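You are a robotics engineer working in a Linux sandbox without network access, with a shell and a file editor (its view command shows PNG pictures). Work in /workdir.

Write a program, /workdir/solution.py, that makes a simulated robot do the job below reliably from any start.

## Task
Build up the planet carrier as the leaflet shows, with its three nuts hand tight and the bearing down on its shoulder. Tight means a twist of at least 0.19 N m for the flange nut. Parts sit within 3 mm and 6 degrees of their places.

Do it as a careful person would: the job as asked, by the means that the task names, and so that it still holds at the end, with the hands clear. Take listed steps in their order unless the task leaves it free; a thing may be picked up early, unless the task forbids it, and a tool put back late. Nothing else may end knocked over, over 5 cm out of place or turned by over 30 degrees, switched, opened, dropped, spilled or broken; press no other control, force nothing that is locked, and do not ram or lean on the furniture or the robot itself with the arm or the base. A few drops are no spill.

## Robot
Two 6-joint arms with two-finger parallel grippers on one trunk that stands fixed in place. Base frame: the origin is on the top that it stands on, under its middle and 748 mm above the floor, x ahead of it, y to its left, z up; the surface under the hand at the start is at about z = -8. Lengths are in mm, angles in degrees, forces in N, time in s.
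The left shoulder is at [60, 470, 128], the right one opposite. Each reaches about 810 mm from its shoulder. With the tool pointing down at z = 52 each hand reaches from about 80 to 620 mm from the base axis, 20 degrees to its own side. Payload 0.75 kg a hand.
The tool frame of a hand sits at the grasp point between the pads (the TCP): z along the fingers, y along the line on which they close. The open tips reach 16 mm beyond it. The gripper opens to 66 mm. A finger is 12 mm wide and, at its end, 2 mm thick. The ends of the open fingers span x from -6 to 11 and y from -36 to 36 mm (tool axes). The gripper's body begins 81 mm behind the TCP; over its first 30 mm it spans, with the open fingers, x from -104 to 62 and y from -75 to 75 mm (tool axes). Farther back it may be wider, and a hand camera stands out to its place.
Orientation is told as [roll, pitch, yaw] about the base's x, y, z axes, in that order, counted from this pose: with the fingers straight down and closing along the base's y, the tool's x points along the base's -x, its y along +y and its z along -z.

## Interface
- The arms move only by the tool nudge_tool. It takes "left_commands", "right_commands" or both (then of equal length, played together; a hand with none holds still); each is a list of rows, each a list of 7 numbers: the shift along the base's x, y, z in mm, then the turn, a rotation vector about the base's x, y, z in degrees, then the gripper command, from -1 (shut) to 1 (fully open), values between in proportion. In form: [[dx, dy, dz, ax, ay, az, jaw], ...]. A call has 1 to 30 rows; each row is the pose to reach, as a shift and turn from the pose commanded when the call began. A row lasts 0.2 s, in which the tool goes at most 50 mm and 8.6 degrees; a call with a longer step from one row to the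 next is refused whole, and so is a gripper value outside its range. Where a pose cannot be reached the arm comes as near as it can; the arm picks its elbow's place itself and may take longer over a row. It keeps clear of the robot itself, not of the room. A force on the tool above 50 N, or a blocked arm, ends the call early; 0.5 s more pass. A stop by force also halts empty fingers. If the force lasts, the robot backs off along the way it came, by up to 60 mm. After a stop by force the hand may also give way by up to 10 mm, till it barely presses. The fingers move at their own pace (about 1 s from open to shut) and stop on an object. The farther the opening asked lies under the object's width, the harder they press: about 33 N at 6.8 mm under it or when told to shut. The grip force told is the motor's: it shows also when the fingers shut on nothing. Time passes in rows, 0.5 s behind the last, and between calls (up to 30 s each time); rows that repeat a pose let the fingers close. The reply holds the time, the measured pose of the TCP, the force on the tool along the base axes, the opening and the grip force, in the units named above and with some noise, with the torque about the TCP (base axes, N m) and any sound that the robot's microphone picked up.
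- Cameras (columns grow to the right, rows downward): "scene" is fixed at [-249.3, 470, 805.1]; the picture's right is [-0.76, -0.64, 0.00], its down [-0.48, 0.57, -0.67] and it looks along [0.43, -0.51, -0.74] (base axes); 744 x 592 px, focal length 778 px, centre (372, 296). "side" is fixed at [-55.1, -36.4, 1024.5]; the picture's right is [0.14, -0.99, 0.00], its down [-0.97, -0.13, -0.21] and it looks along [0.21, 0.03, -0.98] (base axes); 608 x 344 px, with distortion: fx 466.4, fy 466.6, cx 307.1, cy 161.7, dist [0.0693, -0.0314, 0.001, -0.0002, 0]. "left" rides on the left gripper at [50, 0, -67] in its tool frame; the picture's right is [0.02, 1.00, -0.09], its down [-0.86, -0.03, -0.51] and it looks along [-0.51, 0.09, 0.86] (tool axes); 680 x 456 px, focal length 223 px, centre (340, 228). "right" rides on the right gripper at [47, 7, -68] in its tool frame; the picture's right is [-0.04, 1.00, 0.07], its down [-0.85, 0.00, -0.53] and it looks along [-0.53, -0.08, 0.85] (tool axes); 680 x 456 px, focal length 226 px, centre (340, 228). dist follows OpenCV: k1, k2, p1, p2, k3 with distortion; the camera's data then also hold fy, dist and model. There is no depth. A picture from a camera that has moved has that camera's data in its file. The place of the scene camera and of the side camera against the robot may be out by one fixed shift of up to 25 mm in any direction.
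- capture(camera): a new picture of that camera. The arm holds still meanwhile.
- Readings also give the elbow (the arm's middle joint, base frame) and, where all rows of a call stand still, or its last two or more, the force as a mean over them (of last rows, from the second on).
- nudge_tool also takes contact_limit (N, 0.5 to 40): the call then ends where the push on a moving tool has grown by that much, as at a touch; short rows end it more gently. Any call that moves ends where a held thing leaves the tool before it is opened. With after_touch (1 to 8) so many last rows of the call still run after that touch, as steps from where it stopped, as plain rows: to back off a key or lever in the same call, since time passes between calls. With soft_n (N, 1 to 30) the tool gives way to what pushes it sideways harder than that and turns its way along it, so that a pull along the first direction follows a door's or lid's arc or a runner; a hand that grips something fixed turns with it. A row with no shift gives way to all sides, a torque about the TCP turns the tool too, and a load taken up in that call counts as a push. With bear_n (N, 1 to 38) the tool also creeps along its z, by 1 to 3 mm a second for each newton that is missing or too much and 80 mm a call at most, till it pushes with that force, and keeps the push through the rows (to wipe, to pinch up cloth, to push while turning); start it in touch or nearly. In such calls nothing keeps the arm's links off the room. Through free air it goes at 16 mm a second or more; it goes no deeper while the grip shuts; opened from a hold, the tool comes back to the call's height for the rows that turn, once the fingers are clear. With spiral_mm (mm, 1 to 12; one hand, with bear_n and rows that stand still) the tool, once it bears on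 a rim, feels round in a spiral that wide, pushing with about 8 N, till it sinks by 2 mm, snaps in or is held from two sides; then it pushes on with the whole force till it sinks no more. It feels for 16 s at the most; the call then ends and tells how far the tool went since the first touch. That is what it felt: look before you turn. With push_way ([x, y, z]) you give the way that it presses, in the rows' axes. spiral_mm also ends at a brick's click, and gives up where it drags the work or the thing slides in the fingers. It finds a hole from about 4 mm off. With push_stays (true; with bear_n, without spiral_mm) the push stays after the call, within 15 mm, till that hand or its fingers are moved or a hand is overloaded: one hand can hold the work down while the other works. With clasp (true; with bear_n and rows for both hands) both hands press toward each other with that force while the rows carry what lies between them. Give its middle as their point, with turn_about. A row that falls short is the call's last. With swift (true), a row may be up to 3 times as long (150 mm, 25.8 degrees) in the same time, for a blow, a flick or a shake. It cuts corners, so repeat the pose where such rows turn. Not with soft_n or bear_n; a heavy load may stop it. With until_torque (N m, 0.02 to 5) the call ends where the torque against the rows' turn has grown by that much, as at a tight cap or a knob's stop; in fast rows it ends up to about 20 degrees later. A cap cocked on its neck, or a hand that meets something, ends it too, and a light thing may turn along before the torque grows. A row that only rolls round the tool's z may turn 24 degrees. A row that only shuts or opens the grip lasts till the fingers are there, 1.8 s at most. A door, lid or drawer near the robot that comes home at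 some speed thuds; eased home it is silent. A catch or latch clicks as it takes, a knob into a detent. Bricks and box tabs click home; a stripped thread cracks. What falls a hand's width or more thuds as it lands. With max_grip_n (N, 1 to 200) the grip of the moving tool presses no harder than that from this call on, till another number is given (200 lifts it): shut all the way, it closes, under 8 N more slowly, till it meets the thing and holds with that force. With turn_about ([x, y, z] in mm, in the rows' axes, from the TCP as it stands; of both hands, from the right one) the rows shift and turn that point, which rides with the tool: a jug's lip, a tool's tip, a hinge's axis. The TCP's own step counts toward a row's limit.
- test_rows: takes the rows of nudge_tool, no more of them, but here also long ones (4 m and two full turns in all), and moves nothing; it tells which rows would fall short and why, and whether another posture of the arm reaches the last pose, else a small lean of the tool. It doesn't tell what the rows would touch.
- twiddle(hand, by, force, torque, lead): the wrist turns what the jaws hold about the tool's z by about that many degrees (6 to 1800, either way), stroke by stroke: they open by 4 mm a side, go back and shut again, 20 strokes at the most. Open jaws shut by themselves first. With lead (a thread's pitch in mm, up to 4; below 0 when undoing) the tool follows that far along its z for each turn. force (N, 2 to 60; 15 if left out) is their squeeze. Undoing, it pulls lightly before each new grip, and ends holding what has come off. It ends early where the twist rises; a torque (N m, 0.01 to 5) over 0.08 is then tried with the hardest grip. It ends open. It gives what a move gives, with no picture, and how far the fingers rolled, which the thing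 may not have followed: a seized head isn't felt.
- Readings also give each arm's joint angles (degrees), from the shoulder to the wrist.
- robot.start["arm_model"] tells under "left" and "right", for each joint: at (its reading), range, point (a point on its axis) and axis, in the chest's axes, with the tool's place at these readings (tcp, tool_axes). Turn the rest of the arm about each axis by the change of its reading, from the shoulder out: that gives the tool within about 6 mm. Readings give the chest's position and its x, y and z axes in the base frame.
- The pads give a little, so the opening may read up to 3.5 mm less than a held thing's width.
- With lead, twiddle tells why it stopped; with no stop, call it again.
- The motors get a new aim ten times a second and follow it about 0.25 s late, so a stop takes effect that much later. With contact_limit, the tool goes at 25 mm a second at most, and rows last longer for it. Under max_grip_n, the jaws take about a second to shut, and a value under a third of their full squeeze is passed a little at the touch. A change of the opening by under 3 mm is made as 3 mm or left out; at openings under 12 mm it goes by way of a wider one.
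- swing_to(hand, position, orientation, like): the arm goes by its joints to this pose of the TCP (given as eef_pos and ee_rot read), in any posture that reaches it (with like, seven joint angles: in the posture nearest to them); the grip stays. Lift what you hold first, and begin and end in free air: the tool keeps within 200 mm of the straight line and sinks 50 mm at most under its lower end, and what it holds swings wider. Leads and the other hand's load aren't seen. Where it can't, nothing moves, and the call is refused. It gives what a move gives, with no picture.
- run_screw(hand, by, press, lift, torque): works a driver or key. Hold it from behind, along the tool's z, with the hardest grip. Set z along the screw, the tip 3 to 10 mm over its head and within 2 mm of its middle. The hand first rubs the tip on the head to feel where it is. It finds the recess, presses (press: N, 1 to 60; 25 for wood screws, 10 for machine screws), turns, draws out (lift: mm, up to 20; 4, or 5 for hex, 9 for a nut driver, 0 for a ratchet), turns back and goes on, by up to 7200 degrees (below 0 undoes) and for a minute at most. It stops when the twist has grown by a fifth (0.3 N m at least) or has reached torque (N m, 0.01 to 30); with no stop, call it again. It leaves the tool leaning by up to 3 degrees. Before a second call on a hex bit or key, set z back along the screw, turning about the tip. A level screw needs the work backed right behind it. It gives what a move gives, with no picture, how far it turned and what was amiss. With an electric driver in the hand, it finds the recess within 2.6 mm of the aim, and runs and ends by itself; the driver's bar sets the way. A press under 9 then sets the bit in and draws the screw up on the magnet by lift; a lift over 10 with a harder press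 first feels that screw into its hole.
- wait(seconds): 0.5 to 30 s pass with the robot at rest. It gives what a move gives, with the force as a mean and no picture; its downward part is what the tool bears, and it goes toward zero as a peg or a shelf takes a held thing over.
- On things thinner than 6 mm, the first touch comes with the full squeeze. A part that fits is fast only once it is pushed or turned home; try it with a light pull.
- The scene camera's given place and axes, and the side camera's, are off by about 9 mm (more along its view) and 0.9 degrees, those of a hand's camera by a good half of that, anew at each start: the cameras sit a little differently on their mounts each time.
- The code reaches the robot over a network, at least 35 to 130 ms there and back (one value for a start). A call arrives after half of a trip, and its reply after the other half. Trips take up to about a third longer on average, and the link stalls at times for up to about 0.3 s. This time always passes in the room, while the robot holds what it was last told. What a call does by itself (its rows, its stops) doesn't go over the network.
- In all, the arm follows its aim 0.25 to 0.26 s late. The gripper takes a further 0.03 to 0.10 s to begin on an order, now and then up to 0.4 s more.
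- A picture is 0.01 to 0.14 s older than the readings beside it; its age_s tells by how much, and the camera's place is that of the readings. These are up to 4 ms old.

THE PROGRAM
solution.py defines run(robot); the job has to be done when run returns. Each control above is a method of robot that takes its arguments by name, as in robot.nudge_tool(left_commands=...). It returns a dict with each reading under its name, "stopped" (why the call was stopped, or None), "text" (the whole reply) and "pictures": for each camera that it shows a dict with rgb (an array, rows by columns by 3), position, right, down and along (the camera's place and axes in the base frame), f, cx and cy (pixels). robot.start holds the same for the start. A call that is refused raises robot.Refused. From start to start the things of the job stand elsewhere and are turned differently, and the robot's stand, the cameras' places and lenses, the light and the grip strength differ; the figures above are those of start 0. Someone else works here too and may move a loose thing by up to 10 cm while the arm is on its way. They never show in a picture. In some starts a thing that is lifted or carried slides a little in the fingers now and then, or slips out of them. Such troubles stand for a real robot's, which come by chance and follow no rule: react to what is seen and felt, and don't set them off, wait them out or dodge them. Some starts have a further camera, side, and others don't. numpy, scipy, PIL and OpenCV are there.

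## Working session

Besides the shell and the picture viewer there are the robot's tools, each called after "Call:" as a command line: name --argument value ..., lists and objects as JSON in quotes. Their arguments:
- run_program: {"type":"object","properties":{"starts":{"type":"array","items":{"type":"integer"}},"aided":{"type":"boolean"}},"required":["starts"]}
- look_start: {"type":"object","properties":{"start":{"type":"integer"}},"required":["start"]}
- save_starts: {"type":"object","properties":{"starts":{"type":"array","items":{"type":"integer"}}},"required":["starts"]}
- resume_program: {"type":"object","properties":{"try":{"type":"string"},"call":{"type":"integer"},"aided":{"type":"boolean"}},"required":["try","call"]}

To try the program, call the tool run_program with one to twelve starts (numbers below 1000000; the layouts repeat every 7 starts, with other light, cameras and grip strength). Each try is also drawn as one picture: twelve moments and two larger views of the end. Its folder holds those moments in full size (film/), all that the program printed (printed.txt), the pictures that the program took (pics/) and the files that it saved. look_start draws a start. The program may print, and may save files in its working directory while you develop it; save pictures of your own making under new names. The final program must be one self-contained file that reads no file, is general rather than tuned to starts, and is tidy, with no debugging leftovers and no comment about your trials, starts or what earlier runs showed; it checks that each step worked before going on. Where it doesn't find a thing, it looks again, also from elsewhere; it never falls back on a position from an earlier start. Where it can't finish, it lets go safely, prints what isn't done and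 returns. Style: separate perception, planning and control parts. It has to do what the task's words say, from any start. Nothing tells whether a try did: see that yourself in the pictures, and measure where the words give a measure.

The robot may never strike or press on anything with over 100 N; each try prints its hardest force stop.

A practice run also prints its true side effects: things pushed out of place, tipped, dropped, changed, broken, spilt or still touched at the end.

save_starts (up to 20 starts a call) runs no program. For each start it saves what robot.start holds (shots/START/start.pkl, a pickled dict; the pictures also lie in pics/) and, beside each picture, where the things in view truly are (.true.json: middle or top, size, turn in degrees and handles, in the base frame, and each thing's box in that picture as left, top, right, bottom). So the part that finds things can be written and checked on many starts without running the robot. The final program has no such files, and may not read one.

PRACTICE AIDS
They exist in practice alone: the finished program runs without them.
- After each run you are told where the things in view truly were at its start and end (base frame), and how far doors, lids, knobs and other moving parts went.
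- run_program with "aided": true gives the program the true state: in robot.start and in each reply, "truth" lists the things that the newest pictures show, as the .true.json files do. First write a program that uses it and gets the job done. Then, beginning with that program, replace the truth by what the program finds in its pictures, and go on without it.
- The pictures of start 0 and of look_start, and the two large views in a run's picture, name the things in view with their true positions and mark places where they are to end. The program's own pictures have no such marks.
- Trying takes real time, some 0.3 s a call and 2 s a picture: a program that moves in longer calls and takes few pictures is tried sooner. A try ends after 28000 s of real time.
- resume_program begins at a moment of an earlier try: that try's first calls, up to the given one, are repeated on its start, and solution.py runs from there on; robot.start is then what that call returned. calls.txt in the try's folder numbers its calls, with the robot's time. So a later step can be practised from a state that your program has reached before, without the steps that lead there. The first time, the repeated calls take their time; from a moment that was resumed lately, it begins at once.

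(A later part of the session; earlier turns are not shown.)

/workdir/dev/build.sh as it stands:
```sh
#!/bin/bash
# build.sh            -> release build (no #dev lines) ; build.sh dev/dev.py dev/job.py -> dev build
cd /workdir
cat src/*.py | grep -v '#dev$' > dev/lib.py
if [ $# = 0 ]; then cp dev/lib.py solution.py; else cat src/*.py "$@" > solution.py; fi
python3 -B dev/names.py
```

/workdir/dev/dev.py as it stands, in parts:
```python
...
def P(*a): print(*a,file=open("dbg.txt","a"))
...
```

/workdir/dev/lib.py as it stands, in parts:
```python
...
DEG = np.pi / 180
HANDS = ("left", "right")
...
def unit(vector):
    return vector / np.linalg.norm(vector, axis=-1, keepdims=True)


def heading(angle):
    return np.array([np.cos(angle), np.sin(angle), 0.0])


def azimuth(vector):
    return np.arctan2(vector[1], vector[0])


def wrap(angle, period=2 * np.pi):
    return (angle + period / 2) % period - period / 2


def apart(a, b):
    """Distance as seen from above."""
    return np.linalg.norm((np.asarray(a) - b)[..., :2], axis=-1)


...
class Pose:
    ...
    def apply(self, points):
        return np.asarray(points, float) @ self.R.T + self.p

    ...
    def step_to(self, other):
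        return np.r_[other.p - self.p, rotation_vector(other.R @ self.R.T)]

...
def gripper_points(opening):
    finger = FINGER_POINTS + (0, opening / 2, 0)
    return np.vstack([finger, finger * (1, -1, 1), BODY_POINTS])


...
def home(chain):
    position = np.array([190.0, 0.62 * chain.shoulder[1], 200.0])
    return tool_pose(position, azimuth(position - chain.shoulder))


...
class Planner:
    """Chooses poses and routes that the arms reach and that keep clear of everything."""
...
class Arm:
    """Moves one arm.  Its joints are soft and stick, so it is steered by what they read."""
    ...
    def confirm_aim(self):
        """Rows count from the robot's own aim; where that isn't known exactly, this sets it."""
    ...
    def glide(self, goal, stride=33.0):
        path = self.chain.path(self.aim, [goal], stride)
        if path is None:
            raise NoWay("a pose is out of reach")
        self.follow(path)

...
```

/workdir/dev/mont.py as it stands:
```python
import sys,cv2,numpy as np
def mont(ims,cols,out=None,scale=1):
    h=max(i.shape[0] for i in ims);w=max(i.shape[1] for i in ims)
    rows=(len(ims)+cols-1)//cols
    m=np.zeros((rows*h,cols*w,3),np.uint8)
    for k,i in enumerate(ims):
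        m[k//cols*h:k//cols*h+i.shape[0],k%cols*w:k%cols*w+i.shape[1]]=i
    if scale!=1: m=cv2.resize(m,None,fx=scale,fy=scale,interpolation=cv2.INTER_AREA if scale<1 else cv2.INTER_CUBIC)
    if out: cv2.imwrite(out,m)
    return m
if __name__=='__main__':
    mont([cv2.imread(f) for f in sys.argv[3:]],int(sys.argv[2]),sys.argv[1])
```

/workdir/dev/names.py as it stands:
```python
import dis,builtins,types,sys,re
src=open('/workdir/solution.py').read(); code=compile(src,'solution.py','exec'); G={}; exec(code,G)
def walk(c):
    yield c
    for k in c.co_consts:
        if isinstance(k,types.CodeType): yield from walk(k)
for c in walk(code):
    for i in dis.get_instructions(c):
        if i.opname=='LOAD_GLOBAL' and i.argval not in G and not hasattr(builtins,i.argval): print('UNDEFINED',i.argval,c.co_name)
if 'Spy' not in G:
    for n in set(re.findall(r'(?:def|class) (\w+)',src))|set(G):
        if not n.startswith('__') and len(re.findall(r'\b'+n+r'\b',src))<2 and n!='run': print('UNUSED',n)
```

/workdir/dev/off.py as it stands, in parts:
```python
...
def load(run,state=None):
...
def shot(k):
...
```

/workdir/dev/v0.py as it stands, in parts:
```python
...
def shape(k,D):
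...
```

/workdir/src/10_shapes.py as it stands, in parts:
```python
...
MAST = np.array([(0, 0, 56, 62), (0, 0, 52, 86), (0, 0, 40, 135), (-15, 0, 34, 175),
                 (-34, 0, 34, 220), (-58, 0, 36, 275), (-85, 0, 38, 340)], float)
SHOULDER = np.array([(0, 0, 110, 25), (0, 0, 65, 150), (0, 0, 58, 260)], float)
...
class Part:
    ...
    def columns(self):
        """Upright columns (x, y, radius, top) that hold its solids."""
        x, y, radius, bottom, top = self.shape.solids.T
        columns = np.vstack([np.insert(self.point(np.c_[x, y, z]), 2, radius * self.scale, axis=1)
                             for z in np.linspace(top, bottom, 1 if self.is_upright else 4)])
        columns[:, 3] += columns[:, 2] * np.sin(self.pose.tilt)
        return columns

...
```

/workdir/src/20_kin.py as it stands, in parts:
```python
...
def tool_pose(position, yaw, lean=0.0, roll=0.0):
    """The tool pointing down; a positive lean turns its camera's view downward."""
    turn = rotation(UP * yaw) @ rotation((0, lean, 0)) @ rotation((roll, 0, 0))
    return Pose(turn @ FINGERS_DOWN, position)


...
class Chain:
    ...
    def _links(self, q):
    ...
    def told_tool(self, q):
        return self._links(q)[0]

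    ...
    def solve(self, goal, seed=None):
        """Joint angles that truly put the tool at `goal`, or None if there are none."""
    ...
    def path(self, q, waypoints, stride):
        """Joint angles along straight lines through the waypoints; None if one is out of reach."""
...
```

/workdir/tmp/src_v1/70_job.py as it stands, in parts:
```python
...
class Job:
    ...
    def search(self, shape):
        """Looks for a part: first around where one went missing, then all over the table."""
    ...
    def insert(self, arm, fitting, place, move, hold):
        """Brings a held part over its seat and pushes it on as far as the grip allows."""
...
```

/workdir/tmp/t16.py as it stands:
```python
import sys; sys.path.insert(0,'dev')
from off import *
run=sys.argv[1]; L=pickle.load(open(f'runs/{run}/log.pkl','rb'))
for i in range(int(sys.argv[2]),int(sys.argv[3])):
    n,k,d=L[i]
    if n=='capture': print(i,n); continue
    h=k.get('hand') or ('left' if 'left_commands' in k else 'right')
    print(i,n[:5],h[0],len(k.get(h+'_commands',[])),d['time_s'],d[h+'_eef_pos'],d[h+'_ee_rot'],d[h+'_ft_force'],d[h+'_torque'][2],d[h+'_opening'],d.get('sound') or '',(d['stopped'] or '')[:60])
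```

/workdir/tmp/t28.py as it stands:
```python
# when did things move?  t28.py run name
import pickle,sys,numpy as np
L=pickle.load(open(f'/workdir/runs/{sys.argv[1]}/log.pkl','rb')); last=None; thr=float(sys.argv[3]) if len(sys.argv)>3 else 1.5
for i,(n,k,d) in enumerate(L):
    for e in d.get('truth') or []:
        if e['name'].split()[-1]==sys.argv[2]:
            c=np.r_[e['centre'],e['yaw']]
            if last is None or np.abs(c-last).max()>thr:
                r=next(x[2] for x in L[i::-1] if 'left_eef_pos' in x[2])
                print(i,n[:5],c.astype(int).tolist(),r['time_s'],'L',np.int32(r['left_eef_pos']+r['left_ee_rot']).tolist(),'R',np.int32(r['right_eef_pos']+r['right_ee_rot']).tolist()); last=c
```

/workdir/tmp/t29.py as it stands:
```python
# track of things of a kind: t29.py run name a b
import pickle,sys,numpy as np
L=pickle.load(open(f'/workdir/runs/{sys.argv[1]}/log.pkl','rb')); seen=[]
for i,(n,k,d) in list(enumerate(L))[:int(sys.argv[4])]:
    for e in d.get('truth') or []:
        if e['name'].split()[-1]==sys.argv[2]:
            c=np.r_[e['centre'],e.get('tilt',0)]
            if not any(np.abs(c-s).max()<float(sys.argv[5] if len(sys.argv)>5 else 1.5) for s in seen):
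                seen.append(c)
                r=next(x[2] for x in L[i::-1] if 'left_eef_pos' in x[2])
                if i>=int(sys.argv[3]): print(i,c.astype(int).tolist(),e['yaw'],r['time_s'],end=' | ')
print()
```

View /workdir/runs/020_start18/film.png

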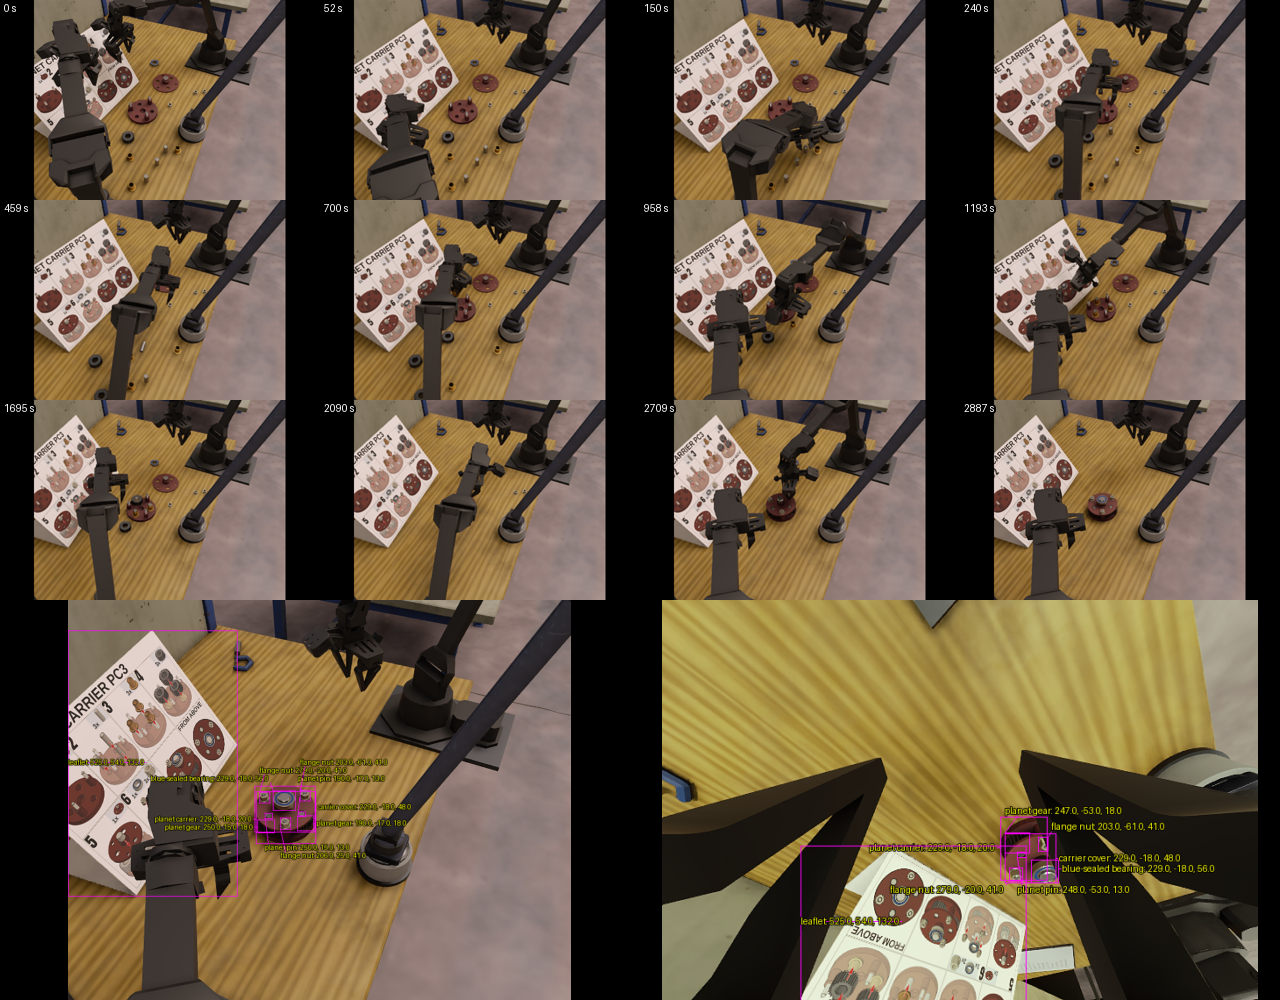

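```bash
cd /workdir
python3 -B - <<'E'
import pickle,numpy as np
for r,ids in (('17',(1866,1880,1894)),('22',(1029,1039,1118,1128,1204,1206))):
    L=pickle.load(open(f'runs/020_start{r}/log.pkl','rb'))
    for i in ids:
        n,k,d=L[i]; h='left' if 'left_commands' in k else 'right'
        print(r,i,h,len(k[h+'_commands']),d[h+'_eef_pos'],d[h+'_ee_rot'],d[h+'_joint angles'],[d[x] for x in d if 'out of reach' in x])
E
python3 -B tmp/t16.py 020_start17 1862 1868 | cut -c1-140; grep -n "TAKE\|FOUND\|HELP" runs/020_start22/dbg.txt | tail -9 | cut -c1-170; grep -n "TAKE" runs/020_start17/dbg.txt | tail -2; grep "^scan gear" runs/020_start18/dbg.txt | cut -c1-110;  grep "^scan gear" runs/020_start22/dbg.txt | cut -c1-110
```

```text
17 1866 right 2 [209.5, -385.8, 44.4] [-0.5, 0.6, 80.8] [30.3, -23.8, 0.0, 151.2, -1.0, 52.6, -49.9] ["row 2 (row 2: the arm would meet the robot's body; short by 5.0 mm and 0.0 degrees)"]
17 1880 right 2 [210.6, -385.4, 42.6] [-0.3, 0.5, 81.1] [30.0, -23.1, 0.0, 151.2, -0.7, 52.0, -50.7] ["row 2 (row 2: the arm would meet the robot's body; short by 5.0 mm and 0.0 degrees)"]
17 1894 right 2 [210.2, -384.6, 42.8] [-0.5, 0.6, 81.5] [30.6, -23.3, 0.0, 151.2, -1.1, 52.1, -50.2] ["row 2 (row 2: the arm would meet the robot's body; short by 4.0 mm and 0.0 degrees)"]
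22 1029 right 13 [-52.2, -381.6, 102.6] [6.4, -24.8, -133.7] [113.3, -27.8, 0.0, 145.3, 20.2, 79.7, -121.1] ["row 6 (row 6: the arm would meet the robot's body; short by 3.0 mm and 7.0 degrees)"]
22 1039 right 10 [-98.5, -386.9, 105.0] [-4.9, 9.6, 80.8] [145.1, -23.5, 0.0, 138.3, 6.8, 73.9, 61.4] ["row 8 (row 8: the arm would meet the robot's body; short by 4.0 mm and 2.0 degrees)"]
22 1118 right 13 [-54.8, -383.3, 102.9] [6.8, -26.4, -129.7] [114.4, -25.9, 0.0, 144.4, 20.4, 80.7, -124.4] ["row 7 (row 7: the arm would meet the robot's body; short by 5.0 mm and 10.0 degrees)"]
22 1128 right 7 [-95.1, -384.1, 104.0] [-5.2, 9.3, 81.5] [144.4, -23.5, 0.0, 138.5, 6.1, 74.0, 60.3] ["row 5 (row 5: the arm would meet the robot's body; short by 7.0 mm and 1.0 degrees)"]
22 1204 right 2 [-61.5, -386.5, 78.6] [-5.0, 15.1, 88.9] [135.5, -23.0, 0.0, 144.5, 7.8, 72.8, 42.6] ["row 2 (row 2: the arm would meet the robot's body; short by 4.0 mm and 0.0 degrees)"]
22 1206 right 4 [-63.4, -391.4, 100.6] [-5.9, 15.0, 87.4] [137.2, -25.8, 0.0, 141.8, 7.7, 78.4, 46.5] ["row 1 (row 1: the arm would meet the robot's body; short by 18.0 mm and 3.0 degrees)"]
1862 nudge r 13 2515.7 [211.3, -381.9, 61.9] [-1.0, -0.4, 81.4] [0.5, 0.5, 1.7] -0.01 57.6  
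1863 swing r 0 2516.6 [209.8, -384.0, 53.0] [-0.2, 0.4, 81.2] [-0.1, 0.7, 1.8] -0.01 57.6  
1864 capture
1865 nudge r 2 2517.7 [209.4, -385.8, 45.7] [-0.5, 0.6, 80.8] [0.7, 0.7, 2.4] -0.06 57.6  
1866 nudge r 2 2518.7 [209.5, -385.8, 44.4] [-0.5, 0.6, 80.8] [0.5, 0.1, 2.4] 0.02 57.6  
1867 nudge r 3 2519.9 [204.9, -387.0, 101.2] [0.5, 1.6, 80.7] [-0.4, -0.1, -1.7] 0.03 57.6  
379:FOUND 1026 gear [ -71.03 -402.72   20.1 ] 90
381:HELP 47.00285337752178 61.00285337752178 [-3.4373307798824846e-15, -39.99999999999998, -88.9544093789498] [0.0, 39.99999999999999, 180.0]
406:FOUND 1115 gear [ -74.24 -402.77   20.13] 90
408:HELP 47.00285337752178 61.00285337752178 [-4.2081098538981376e-14, -40.000000000000036, -88.92657974115409] [0.0, 39.99999999999999, 180.0]
431:FOUND 1199 gear [ -75.15 -402.78   20.1 ] 90
433:HELP 47.00285337752178 61.00285337752178 [4.17750395732379e-16, 16.00000000000001, 90.99200158700516] [0.0, -39.99999999999999, 100.0]
434:TAKE 1201 right gear [ -74.97 -413.26   20.07] [135. -24. 143.   7.  75.  43.]
459:FOUND 1275 gear [ -78.19 -402.85   20.13] 90
461:HELP 47.00285337752178 61.00285337752178 [-4.387632489383117e-14, -32.0, -89.13911783835475] [0.0, 39.99999999999999, 180.0]
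814:TAKE 2081 right bearing [ 209.28 -388.43   -4.45] [ 30. -24. 150.  -1.  55. -45.]
819:TAKE 2095 right bearing [ 209.1  -388.11   -4.82] [ 30. -24. 150.  -1.  54. -45.]
scan gear [([315.0, -2.0, 18.0], 52, -5, 0.24), ([350.0, -65.0, 15.0], 90, -108, 0.22), ([351.0, -65.0, 15.0],
scan gear []
scan gear [([347.0, -47.0, 16.0], 85, -8, 0.64), ([348.0, -43.0, 16.0], 95, 172, 0.62), ([347.0, -47.0, 14.0],
scan gear [([349.0, -31.0, 14.0], 84, -8, 0.5), ([378.0, -66.0, 15.0], 90, 129, 0.5), ([343.0, -66.0, 15.0], 8
scan gear [([347.0, -48.0, 14.0], 84, -8, 0.5), ([350.0, -27.0, 14.0], 96, 172, 0.46), ([381.0, -43.0, 15.0], 
scan gear [([337.0, -108.0, 15.0], 98, 172, 0.56), ([350.0, -29.0, 14.0], 85, -8, 0.5), ([374.0, -69.0, 15.0],
scan gear [([343.0, -78.0, 15.0], 90, 172, 0.22), ([342.0, -78.0, 15.0], 90, -6, 0.22), ([342.0, -79.0, 15.0],
scan gear [([368.0, -22.0, 15.0], 90, -7, 0.19), ([370.0, 1.0, 15.0], 90, 176, 0.18), ([368.0, -23.0, 15.0], 9
scan gear [([528.0, -58.0, 15.0], 90, -74, 0.33), ([533.0, -56.0, 15.0], 90, -72, 0.33), ([531.0, -57.0, 15.0]
scan gear []
scan gear []
scan gear [([361.0, -90.0, 14.0], 85, -5, 0.31), ([361.0, -90.0, 14.0], 95, 175, 0.3), ([358.0, -121.0, 13.0],
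scan gear [([455.0, -153.0, 16.0], 93, -173, 0.34), ([398.0, -119.0, 13.0], 86, 170, 0.31), ([393.0, -138.0, 1
scan gear []
scan gear [([426.0, -138.0, 15.0], 94, -82, 0.4), ([390.0, -90.0, 15.0], 90, 161, 0.39), ([391.0, -91.0, 15.0]
scan gear [([461.0, -193.0, 15.0], 90, -88, 0.59), ([472.0, -192.0, 15.0], 90, -88, 0.59), ([471.0, -192.0, 15
scan gear [([448.0, -160.0, 15.0], 90, 25, 0.25), ([450.0, -162.0, 15.0], 90, -150, 0.23), ([450.0, -163.0, 15
scan gear []
scan gear [([523.0, -169.0, 17.0], 92, -83, 0.44), ([526.0, -168.0, 19.0], 88, 97, 0.43), ([506.0, -170.0, 15.
scan gear []
scan gear [([304.0, -8.0, 15.0], 90, 3, 0.12), ([304.0, -5.0, 15.0], 90, -4, 0.12), ([305.0, 4.0, 15.0], 90, -
scan gear [([248.0, -153.0, 19.0], 64, -1, 0.16), ([242.0, -173.0, 20.0], 90, 45, 0.15), ([240.0, -172.0, 20.0
scan gear [([19.0, 45.0, 13.0], 92, 1, 0.54), ([19.0, 28.0, 15.0], 87, -179, 0.47), ([20.0, 54.0, 15.0], 90, -
scan gear [([308.0, 83.0, 1.0], 0, 1, 0.76), ([280.0, 105.0, 15.0], 90, 2, 0.14), ([280.0, 105.0, 15.0], 90, -
scan gear [([249.0, 93.0, 1.0], 0, -55, 0.71), ([281.0, 46.0, 16.0], 85, -130, 0.22), ([263.0, 34.0, 27.0], 90
scan gear [([249.0, 93.0, 2.0], 0, 3, 0.76), ([256.0, 66.0, 19.0], 71, 1, 0.12), ([237.0, 74.0, 16.0], 90, 30,
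scan gear [([260.0, 44.0, 24.0], 75, -118, 0.19), ([288.0, 44.0, 19.0], 60, -2, 0.19), ([288.0, 43.0, 18.0], 6
scan gear [([153.0, 89.0, 1.0], 0, -6, 0.84), ([153.0, 89.0, 2.0], 0, -11, 0.82), ([398.0, 268.0, 20.0], 100, 
scan gear [([153.0, 88.0, 1.0], 0, -6, 0.79), ([140.0, 90.0, 15.0], 90, -15, 0.14), ([166.0, 94.0, 15.0], 90, 
scan gear [([212.0, 26.0, 20.0], 90, -179, 0.2), ([212.0, 26.0, 20.0], 90, 1, 0.2), ([239.0, -59.0, 32.0], 90,
scan gear [([329.0, -199.0, 24.0], 90, 53, 0.25), ([347.0, -187.0, 20.0], 90, -129, 0.21), ([319.0, -193.0, 24
scan gear [([340.0, -200.0, 25.0], 61, 4, 0.12), ([326.0, -197.0, 24.0], 90, -118, 0.11), ([329.0, -200.0, 24.
scan gear [([24.0, 45.0, 20.0], 92, 0, 0.62), ([24.0, 43.0, 19.0], 92, 0, 0.59), ([24.0, 41.0, 20.0], 90, -180
scan gear [([-71.0, -403.0, 20.0], 90, -89, 0.33), ([-76.0, -403.0, 20.0], 90, 91, 0.33), ([-78.0, -403.0, 20.
scan gear [([-37.0, -350.0, 20.0], 90, -91, 0.24), ([-38.0, -350.0, 20.0], 90, -90, 0.24), ([-64.0, -350.0, 20
scan gear [([-21.0, -333.0, 20.0], 90, 10, 0.29), ([-21.0, -332.0, 20.0], 90, -170, 0.28), ([-21.0, -332.0, 20
scan gear [([-54.0, -351.0, 20.0], 90, 92, 0.14), ([-65.0, -351.0, 20.0], 90, -89, 0.14), ([-93.0, -352.0, 20.
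scan gear [([-9.0, -307.0, 20.0], 90, 7, 0.28), ([-8.0, -311.0, 20.0], 90, -173, 0.27), ([-9.0, -307.0, 20.0],
scan gear [([-20.0, -326.0, 20.0], 90, 10, 0.14), ([-20.0, -324.0, 20.0], 90, 3, 0.14), ([-20.0, -327.0, 20.0]
scan gear [([9.0, -350.0, 18.0], 86, 90, 0.22), ([-14.0, -331.0, 20.0], 90, -173, 0.18), ([-14.0, -332.0, 20.0
scan gear [([25.0, 44.0, 20.0], 90, 180, 0.52), ([-74.0, -370.0, 20.0], 90, 91, 0.49), ([-72.0, -370.0, 20.0],
scan gear [([-74.0, -403.0, 20.0], 90, 91, 0.35), ([-73.0, -403.0, 20.0], 90, 91, 0.35), ([-69.0, -403.0, 20.0
scan gear [([-11.0, -349.0, 20.0], 90, -90, 0.39), ([-36.0, -349.0, 20.0], 90, 91, 0.31), ([-39.0, -349.0, 20.
scan gear [([-1.0, -351.0, 23.0], 95, -90, 0.23), ([-14.0, -332.0, 20.0], 90, -173, 0.19), ([-14.0, -333.0, 20
scan gear [([-68.0, -354.0, 23.0], 102, -89, 0.11), ([-66.0, -353.0, 19.0], 102, -88, 0.1), ([-58.0, -351.0, 2
scan gear [([-26.0, -337.0, 20.0], 90, 6, 0.23), ([-26.0, -337.0, 20.0], 90, -174, 0.23), ([-26.0, -338.0, 20.
scan gear [([-6.0, -350.0, 20.0], 90, -90, 0.22), ([-19.0, -329.0, 20.0], 90, 6, 0.22), ([-19.0, -330.0, 20.0]
scan gear [([25.0, 45.0, 20.0], 90, 1, 0.58), ([25.0, 50.0, 20.0], 90, -180, 0.57), ([25.0, 50.0, 20.0], 90, 0
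scan gear [([-75.0, -403.0, 20.0], 90, 91, 0.32), ([-75.0, -403.0, 20.0], 90, 91, 0.32), ([-76.0, -403.0, 20.0
scan gear [([-110.0, -475.0, 21.0], 92, -179, 0.34), ([-110.0, -478.0, 19.0], 88, 1, 0.34), ([-110.0, -487.0, 
scan gear [([-110.0, -474.0, 20.0], 90, 6, 0.18), ([-110.0, -471.0, 20.0], 90, 176, 0.18), ([-110.0, -472.0, 2
scan gear [([-19.0, -332.0, 20.0], 90, -173, 0.26), ([-19.0, -331.0, 20.0], 90, 7, 0.25), ([-19.0, -332.0, 20.
scan gear [([50.0, -225.0, 18.0], 43, 2, 0.31), ([-110.0, -462.0, 20.0], 90, 5, 0.21), ([-110.0, -457.0, 20.0]
scan gear [([43.0, -202.0, 20.0], 90, -2, 0.09), ([23.0, -241.0, 20.0], 90, -173, 0.06), ([43.0, -229.0, 19.0]
scan gear [([-109.0, -429.0, 20.0], 90, 136, 0.2), ([-116.0, -436.0, 20.0], 90, -44, 0.2), ([-110.0, -465.0, 2
scan gear [([24.0, 48.0, 20.0], 90, -180, 0.57), ([24.0, 44.0, 20.0], 90, -180, 0.56), ([24.0, 42.0, 20.0], 90
scan gear [([-78.0, -403.0, 20.0], 90, 91, 0.32), ([-69.0, -403.0, 20.0], 90, 91, 0.31), ([-68.0, -403.0, 20.0
scan gear [([-23.0, -349.0, 20.0], 90, 91, 0.24), ([-38.0, -349.0, 20.0], 90, 91, 0.21), ([-70.0, -412.0, 20.0
scan gear [([-19.0, -331.0, 20.0], 90, 6, 0.24), ([-20.0, -327.0, 20.0], 90, -174, 0.23), ([-20.0, -323.0, 20.
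scan gear [([111.0, -348.0, 20.0], 90, 91, 0.32), ([-9.0, -349.0, 20.0], 90, -90, 0.24), ([-11.0, -349.0, 20.0
scan gear [([-107.0, -507.0, 19.0], 89, -135, 0.31), ([-120.0, -471.0, 19.0], 90, 1, 0.28), ([-120.0, -469.0, 
scan gear [([144.0, -367.0, 20.0], 90, 91, 0.19), ([142.0, -352.0, 23.0], 101, -89, 0.17), ([109.0, -265.0, 20
scan gear [([332.0, -216.0, 25.0], 50, 3, 0.29), ([333.0, -304.0, 22.0], 50, 4, 0.23), ([227.0, -449.0, 34.0],
scan gear [([340.0, -192.0, 24.0], 61, 5, 0.08), ([360.0, -243.0, 24.0], 90, 13, 0.08), ([357.0, -207.0, 24.0]
scan gear [([345.0, -298.0, 26.0], 60, 4, 0.16), ([346.0, -282.0, 23.0], 60, 4, 0.16), ([347.0, -302.0, 21.0],
scan gear [([228.0, -456.0, 27.0], 64, -2, 0.14), ([213.0, -439.0, 30.0], 90, 106, 0.12), ([214.0, -436.0, 30.
scan gear [([25.0, 50.0, 20.0], 90, 180, 0.56), ([25.0, 36.0, 20.0], 90, 1, 0.53), ([25.0, 54.0, 20.0], 90, 0,
scan gear [([-76.0, -403.0, 20.0], 90, 91, 0.3), ([-69.0, -403.0, 20.0], 90, 91, 0.3), ([-68.0, -403.0, 20.0],
scan gear [([27.0, -30.0, 19.0], 89, 1, 0.42), ([24.0, -36.0, 20.0], 90, -170, 0.3), ([24.0, -35.0, 20.0], 90,
scan gear []
scan gear [([289.0, 144.0, 21.0], 94, -7, 0.3), ([289.0, 144.0, 21.0], 84, 172, 0.29), ([275.0, 153.0, 31.0], 
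scan gear [([271.0, 148.0, 26.0], 83, 1, 0.12), ([272.0, 149.0, 28.0], 90, 6, 0.08), ([263.0, 171.0, 42.0], 76
scan gear [([248.0, -130.0, 66.0], 39, 8, 0.44), ([42.0, -45.0, 20.0], 90, -38, 0.4), ([42.0, -45.0, 20.0], 90
scan gear [([277.0, -103.0, 35.0], 59, 4, 0.2), ([280.0, -108.0, 32.0], 58, 5, 0.18), ([277.0, -104.0, 34.0], 
scan gear []
scan gear []
```

```bash
cd /workdir && cat > dev/m8.py <<'E'
def main(robot):
    arms=[Arm(robot,h) for h in HANDS]; rng=np.random.default_rng(1); out=[]
    for a in arms: a.glide(home(a.chain)); a.confirm_aim()
    for n in range(900):
        a=arms[n%2]; c=a.chain; base=c.pivots[0]; sg=np.sign(base[1])
        if n%3<2: p=base+rng.uniform(125,250)*heading(-sg*rng.uniform(-20,140)*DEG)
        else: p=rng.uniform(60,190)*heading(sg*rng.uniform(-60,120)*DEG)
        yaw=azimuth(p-base)+rng.uniform(-160,160)*DEG; lean=rng.choice([0,0,0,0,12,24,-24,40,-40])*DEG
        tools=[tool_pose((p[0],p[1],z),yaw,lean) for z in range(205,9,-15)]
        tools=[t for t in tools if c.solve(t) is not None]
        if not tools: continue
        via=home(c); via=tool_pose(via.p+(60,0,0),via.yaw+wrap(yaw-azimuth(p-base)),lean)
        s=c.told_tool(a.aim); rows=[]
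        for t in [via]+tools:
            st=s.step_to(t); tn=st[3:]/DEG
            if rows and np.linalg.norm(tn-rows[-1][3:6])>180: tn-=360*unit(tn)
            rows.append(np.r_[st[:3],tn,1])
        try: r=robot.test_rows(**{a.hand+'_commands':np.round(rows,3).tolist()})
        except robot.Refused as e: P('ref',e); continue
        out.append((a.hand,p,yaw,lean,[t.p[2] for t in tools],r['text']))
    pickle.dump(out,open('probe.pkl','wb'))
E
dev/build.sh dev/dev.py dev/m8.py
```

```text
UNDEFINED dev_bearings get_bearings
UNDEFINED dev_found _search
```

Call:
run_program --starts '[0]' --aided true

```text
start 0: the program ran to its end; ended at 137 s after 885 calls; force stops 0; side effects: none; picture: runs/022_start0/film.png
truly, at the start (base frame, mm): planet pin middle [13.0, 131.0, 15.0], turned -48.0 degrees; flanged bush middle [65.0, 132.0, 6.0], turned -73.0 degrees; planet gear middle [268.0, 180.0, 4.0], turned -90.0 degrees; planet pin middle [25.0, 200.0, 15.0], turned -117.0 degrees; flanged bush middle [164.0, 147.0, 6.0], turned -113.0 degrees; planet gear middle [240.0, 276.0, 4.0], turned -117.0 degrees; planet pin middle [83.0, 243.0, 15.0], turned -98.0 degrees; flanged bush middle [142.0, 235.0, 6.0], turned -108.0 degrees; planet gear middle [272.0, 342.0, 4.0], turned -28.0 degrees; carrier cover middle [206.0, -212.0, 13.0], turned -66.0 degrees; blue-sealed bearing middle [185.0, -370.0, -1.0], turned -119.0 degrees; flange nut middle [17.0, -185.0, -1.0], turned -105.0 degrees; flange nut middle [71.0, -242.0, -1.0], turned -97.0 degrees; flange nut middle [68.0, -292.0, -1.0], turned -85.0 degrees; leaflet middle [485.0, 49.0, 129.0], turned -82.0 degrees; planet carrier middle [183.0, -40.0, 25.0], turned -130.0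 degrees
truly, at the end (base frame, mm): planet pin middle [13.0, 131.0, 15.0], turned -48.0 degrees; flanged bush middle [65.0, 132.0, 6.0], turned -73.0 degrees; planet gear middle [268.0, 180.0, 4.0], turned -90.0 degrees; planet pin middle [25.0, 200.0, 15.0], turned -117.0 degrees; flanged bush middle [164.0, 147.0, 6.0], turned -113.0 degrees; planet gear middle [240.0, 276.0, 4.0], turned -117.0 degrees; planet pin middle [83.0, 243.0, 15.0], turned -98.0 degrees; flanged bush middle [142.0, 235.0, 6.0], turned -108.0 degrees; planet gear middle [272.0, 342.0, 4.0], turned -28.0 degrees; carrier cover middle [206.0, -212.0, 13.0], turned -66.0 degrees; blue-sealed bearing middle [185.0, -370.0, -1.0], turned -119.0 degrees; flange nut middle [17.0, -185.0, -1.0], turned -105.0 degrees; flange nut middle [71.0, -242.0, -1.0], turned -97.0 degrees; flange nut middle [68.0, -292.0, -1.0], turned -85.0 degrees; planet carrier middle [183.0, -40.0, 25.0], turned -130.0 degrees; leaflet middle [485.0, 49.0, 129.0], turned -82.0 degrees
```

```bash
cd /workdir; ls runs | tail -4; python3 -B - <<'E'
import pickle,re,collections
O=pickle.load(open('runs/022_start0/probe.pkl','rb')); print(len(O))
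C=collections.Counter(re.sub(r'[-\d.]+','#',o[5])[:200] for o in O)
for k,v in C.most_common(8): print(v,k)
print([o[5] for o in O if 'body' in o[5]][0][:900])
st=pickle.load(open('shots/0/start.pkl','rb')); print(st['arm_model']['left']['point'])
E
```

```text
020_start20
020_start22
020_start26
022_start0
881
267 every row is in reach
130 left hand would fall short: row #, #, #, #, #, #, #, #, #, #, #, #, #, # (row #: joint # at its end (# is at the shoulder); short by # mm and # degrees; another posture of the arm reaches the last pos
100 right hand would fall short: row #, #, #, #, #, #, #, #, #, #, #, #, #, # (row #: joint # at its end (# is at the shoulder); short by # mm and # degrees; another posture of the arm reaches the last po
81 right hand would fall short: row #, #, #, #, #, #, #, #, #, #, #, #, #, # (row #: joint # at its end (# is at the shoulder); short by # mm and # degrees; no clear posture reaches the last pose from he
75 left hand would fall short: row #, #, #, #, #, #, #, #, #, #, #, #, #, # (row #: joint # at its end (# is at the shoulder); short by # mm and # degrees; no clear posture reaches the last pose from her
16 right hand would fall short: row #, #, #, #, #, #, # (row #: the arm would meet the robot's body; short by # mm and # degrees; no clear posture reaches the last pose from here)
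14 right hand would fall short: row #, # (row #: the arm would meet the robot's body; short by # mm and # degrees; no clear posture reaches the last pose from here; it does with the tool turned by [#, #,
14 left hand would fall short: row #, # (row #: the arm would meet the robot's body; short by # mm and # degrees; no clear posture reaches the last pose from here; it does with the tool turned by [#, #, 
right hand would fall short: row 12, 13, 14, 15 (row 12: the arm would meet the robot's body; short by 6.0 mm and 0.0 degrees; no clear posture reaches the last pose from here; it does with the tool turned by [-12.0, -6.0, 7.0] degrees about the base axes)
[[60.0, 470.0, -48.0], [60.0, 470.0, 0.0], [60.0, 470.0, 0.0], [157.9, 380.4, 275.6], [305.4, 245.4, 276.5], [379.2, 177.8, 276.9], [377.3, 179.4, 172.2]]
```

```bash
cd /workdir && cat > tmp/t30.py <<'E'
import sys,re; sys.path.insert(0,'dev')
from off import *
O=pickle.load(open('runs/022_start0/probe.pkl','rb'))
st,ch,S,T=shot(0); S.parts=S.parts[:1]; PL=Planner(S)
def seg(p,a,b):
    t=np.clip((p-a)@(b-a)/((b-a)@(b-a)),0,1); d=np.linalg.norm(p-a-t[:,None]*(b-a),axis=1); return d.min(),d.argmin()
G=gripper_points(66)
def colc(pts,columns):
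    beside=np.hypot(pts[:,:1]-columns[:,0],pts[:,1:2]-columns[:,1])-columns[:,2]
    return np.maximum(beside,pts[:,2:]-columns[:,3]).min()
def feat(h,p,yaw,lean,z):
    c=ch[h]; t=tool_pose((p[0],p[1],z),yaw,lean); q=c.solve(t)
    if q is None: return None
    piv=c._links(q)[2]; pts=t.apply(G)
    d1,i1=seg(pts,c.shoulder*(1,1,0),c.shoulder); d2,i2=seg(pts,c.shoulder,piv[2])
    return dict(r=round(apart(t.p,c.shoulder)),z=z,q=np.int32(q/DEG)[[0,1,2,5]].tolist(),lean=round(lean/DEG),d1=round(d1),at=np.int32(G[i1]).tolist(),zz=round(pts[i1,2]),d2=round(d2),sh=round(colc(pts,SHOULDER+(*c.shoulder[:2],0,0))),mast=round(colc(pts,MAST)),m=round(apart(t.p,0)))
bad=[];good=[]
for h,p,yaw,lean,zs,text in O:
    if 'every row' in text: good+=[feat(h,p,yaw,lean,z) for z in zs]
    m=re.search(r"\(row (\d+): the arm would meet the robot's body; short by ([\d.]+) mm",text)
    if m and int(m[1])>2:
        r=int(m[1])-2; good+=[feat(h,p,yaw,lean,z) for z in zs[:r]]; bad.append(feat(h,p,yaw,lean,zs[r]+float(m[2])))
bad=[b for b in bad if b]; good=[g for g in good if g]
pickle.dump((good,bad),open('tmp/gb.pkl','wb'))
B=sorted([b for b in bad if b['r']<260],key=lambda b:-b['d1'])
for b in B[:14]+B[-8:]: print(b)
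print(len(B),'good'); 
for g in sorted([g for g in good if g['r']<260],key=lambda g:g['d1'])[:4]: print(g)
print('mast bad',sorted(b['mast'] for b in bad if b['r']>=260)); print('mast good',sorted(b['mast'] for b in good)[:30:3])
E
python3 -B tmp/t30.py | sed "s/'//g"
```

```text
{r: 227, z: np.float64(50.0), q: [164, 2, 135, 144], lean: -40, d1: 155, at: [-76, -75, -81], zz: 161, d2: 133, sh: 62, mast: 206, m: 332}
{r: 206, z: np.float64(17.0), q: [151, -3, 144, 136], lean: -24, d1: 130, at: [-76, 75, -81], zz: 122, d2: 126, sh: 38, mast: 172, m: 324}
{r: 186, z: np.float64(41.0), q: [156, -2, 144, 148], lean: -40, d1: 113, at: [-76, 75, -81], zz: 152, d2: 101, sh: 29, mast: 186, m: 317}
{r: 191, z: np.float64(21.0), q: [145, -11, 151, 125], lean: -24, d1: 112, at: [6, -75, -81], zz: 92, d2: 113, sh: 22, mast: 157, m: 308}
{r: 189, z: np.float64(18.0), q: [100, -14, 150, 103], lean: 0, d1: 109, at: [-48, -75, -81], zz: 99, d2: 109, sh: 24, mast: 152, m: 285}
{r: 144, z: np.float64(98.0), q: [34, -9, 136, -19], lean: 40, d1: 107, at: [9, 35, 16], zz: 92, d2: 104, sh: 42, mast: 290, m: 484}
{r: 134, z: np.float64(105.0), q: [115, -22, 140, 160], lean: -24, d1: 105, at: [-104, 75, -81], zz: 221, d2: 65, sh: -9, mast: 159, m: 340}
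{r: 142, z: np.float64(105.0), q: [80, -12, 137, 23], lean: 40, d1: 103, at: [9, 35, 16], zz: 99, d2: 95, sh: 36, mast: 123, m: 334}
{r: 164, z: np.float64(61.0), q: [15, -6, 142, -151], lean: -40, d1: 101, at: [-76, 75, -81], zz: 172, d2: 80, sh: 19, mast: 268, m: 388}
{r: 193, z: np.float64(36.0), q: [151, -2, 137, 156], lean: -24, d1: 100, at: [-104, 75, -81], zz: 152, d2: 93, sh: 32, mast: 211, m: 353}
{r: 189, z: np.float64(22.0), q: [87, -17, 153, 87], lean: 12, d1: 99, at: [-48, -75, -110], zz: 119, d2: 100, sh: 21, mast: 146, m: 286}
{r: 173, z: np.float64(42.0), q: [124, -13, 147, 135], lean: -24, d1: 98, at: [-48, -75, -81], zz: 136, d2: 98, sh: 21, mast: 170, m: 301}
{r: 183, z: np.float64(56.0), q: [30, -14, 152, 43], lean: 40, d1: 97, at: [-21, 75, -81], zz: 105, d2: 97, sh: 26, mast: 231, m: 318}
{r: 167, z: np.float64(76.0), q: [68, -15, 148, 39], lean: 40, d1: 95, at: [24, -73, -70], zz: 145, d2: 93, sh: 26, mast: 176, m: 311}
{r: 146, z: np.float64(94.0), q: [44, -41, 160, 60], lean: 40, d1: 31, at: [-76, 75, -81], zz: 107, d2: 32, sh: -34, mast: 219, m: 328}
{r: 135, z: np.float64(93.0), q: [0, -48, 154, -135], lean: 12, d1: 24, at: [-104, -75, -81], zz: 151, d2: 11, sh: -50, mast: 307, m: 532}
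{r: 150, z: np.float64(47.0), q: [59, -29, 154, 139], lean: 0, d1: 24, at: [-104, 75, -81], zz: 128, d2: 24, sh: -34, mast: 233, m: 367}
{r: 181, z: np.float64(46.0), q: [54, -34, 161, -111], lean: 24, d1: 23, at: [-104, 75, -110], zz: 104, d2: 33, sh: -42, mast: 256, m: 424}
{r: 178, z: np.float64(30.0), q: [97, -27, 158, 146], lean: 12, d1: 21, at: [-140, 50, -145], zz: 143, d2: 16, sh: -44, mast: 169, m: 297}
{r: 140, z: np.float64(79.0), q: [31, -44, 156, -123], lean: 12, d1: 18, at: [-104, -75, -81], zz: 137, d2: 17, sh: -43, mast: 270, m: 468}
{r: 161, z: np.float64(90.0), q: [78, -48, 163, 76], lean: 40, d1: 12, at: [-104, 75, -81], zz: 85, d2: 13, sh: -53, mast: 224, m: 353}
{r: 134, z: np.float64(78.0), q: [43, -47, 157, 128], lean: 12, d1: 11, at: [-104, -75, -81], zz: 136, d2: 6, sh: -50, mast: 262, m: 383}
119 good
{r: 161, z: np.float64(115.0), q: [78, -51, 159, 81], lean: 40, d1: 12, at: [-104, 75, -81], zz: 110, d2: 19, sh: -46, mast: 224, m: 353}
{r: 161, z: np.float64(100.0), q: [78, -49, 162, 78], lean: 40, d1: 12, at: [-104, 75, -81], zz: 95, d2: 15, sh: -53, mast: 224, m: 353}
{r: 134, z: np.float64(85.0), q: [43, -47, 155, 128], lean: 12, d1: 17, at: [-104, -75, -81], zz: 143, d2: 8, sh: -50, mast: 262, m: 383}
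{r: 140, z: np.float64(85.0), q: [31, -45, 155, -123], lean: 12, d1: 21, at: [-104, -75, -81], zz: 143, d2: 19, sh: -43, mast: 270, m: 468}
mast bad [-36, -35, -34, -33, -32, -31, -31, -31, -31, -31, -31, -30, -30, -29, -29, -29, -26, -24, -23, -22, -22, -21, -21, -20, -20, -20, -20, -19, -19, -19, -18, -18, -18, -17, -17, -17, -17, -17, -16, -16, -16, -16, -15, -13, -13, -13, -12, -10, -9, -7, -5, -4, -4]
mast good [-36, -34, -34, -34, -33, -31, -31, -31, -31, -31]
```

```bash
cd /workdir
ls runs/020_start18/ov/*found* runs/020_start14/ov/*found* runs/020_start26/ov/*found*| xargs -n1 basename | tr '\n' ' '; grep "^scan gear" runs/020_start14/dbg.txt | cut -c1-110; python3 dev/mont.py tmp/m.jpg 2 runs/020_start18/ov/086*found.jpg runs/020_start14/ov/085*found.jpg runs/020_start14/ov/09*found.jpg $(ls runs/020_start26/ov/*found.jpg | tail -1); python3 -c "
import cv2; im=cv2.imread('tmp/m.jpg'); print(im.shape); cv2.imwrite('tmp/m.jpg',cv2.resize(im,(1360,int(1360*im.shape[0]/im.shape[1])),interpolation=cv2.INTER_AREA))"
```

```text
0140_found.jpg 0186_found.jpg 0308_found.jpg 0357_found.jpg 0582_found.jpg 0638_found.jpg 0754_found.jpg 0854_found.jpg 0907_found.jpg 0127_found.jpg 0178_found.jpg 0234_found.jpg 0247_found.jpg 0355_found.jpg 0400_found.jpg 0602_found.jpg 0704_found.jpg 0758_found.jpg 0864_found.jpg 0887_found.jpg 0928_found.jpg 0952_found.jpg 1030_found.jpg 1163_found.jpg 1203_found.jpg 1480_found.jpg 1661_found.jpg 1824_found.jpg 0209_found.jpg 0257_found.jpg 0442_found.jpg 0654_found.jpg 0748_found.jpg 0921_found.jpg 1085_found.jpg 1136_found.jpg scan gear [([201.0, -32.0, 35.0], 90, 23, 0.42), ([201.0, -31.0, 35.0], 90, 24, 0.42), ([201.0, -31.0, 35.0], 
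scan gear [([201.0, -32.0, 35.0], 90, -157, 0.44), ([201.0, -32.0, 35.0], 90, 23, 0.44), ([201.0, -32.0, 35.0]
scan gear [([81.0, -132.0, 20.0], 90, -29, 0.54), ([81.0, -132.0, 20.0], 90, -29, 0.53), ([81.0, -132.0, 20.0]
scan gear [([80.0, -132.0, 20.0], 90, 151, 0.54), ([81.0, -132.0, 20.0], 90, -29, 0.54), ([80.0, -132.0, 20.0]
(1824, 2720, 3)
```

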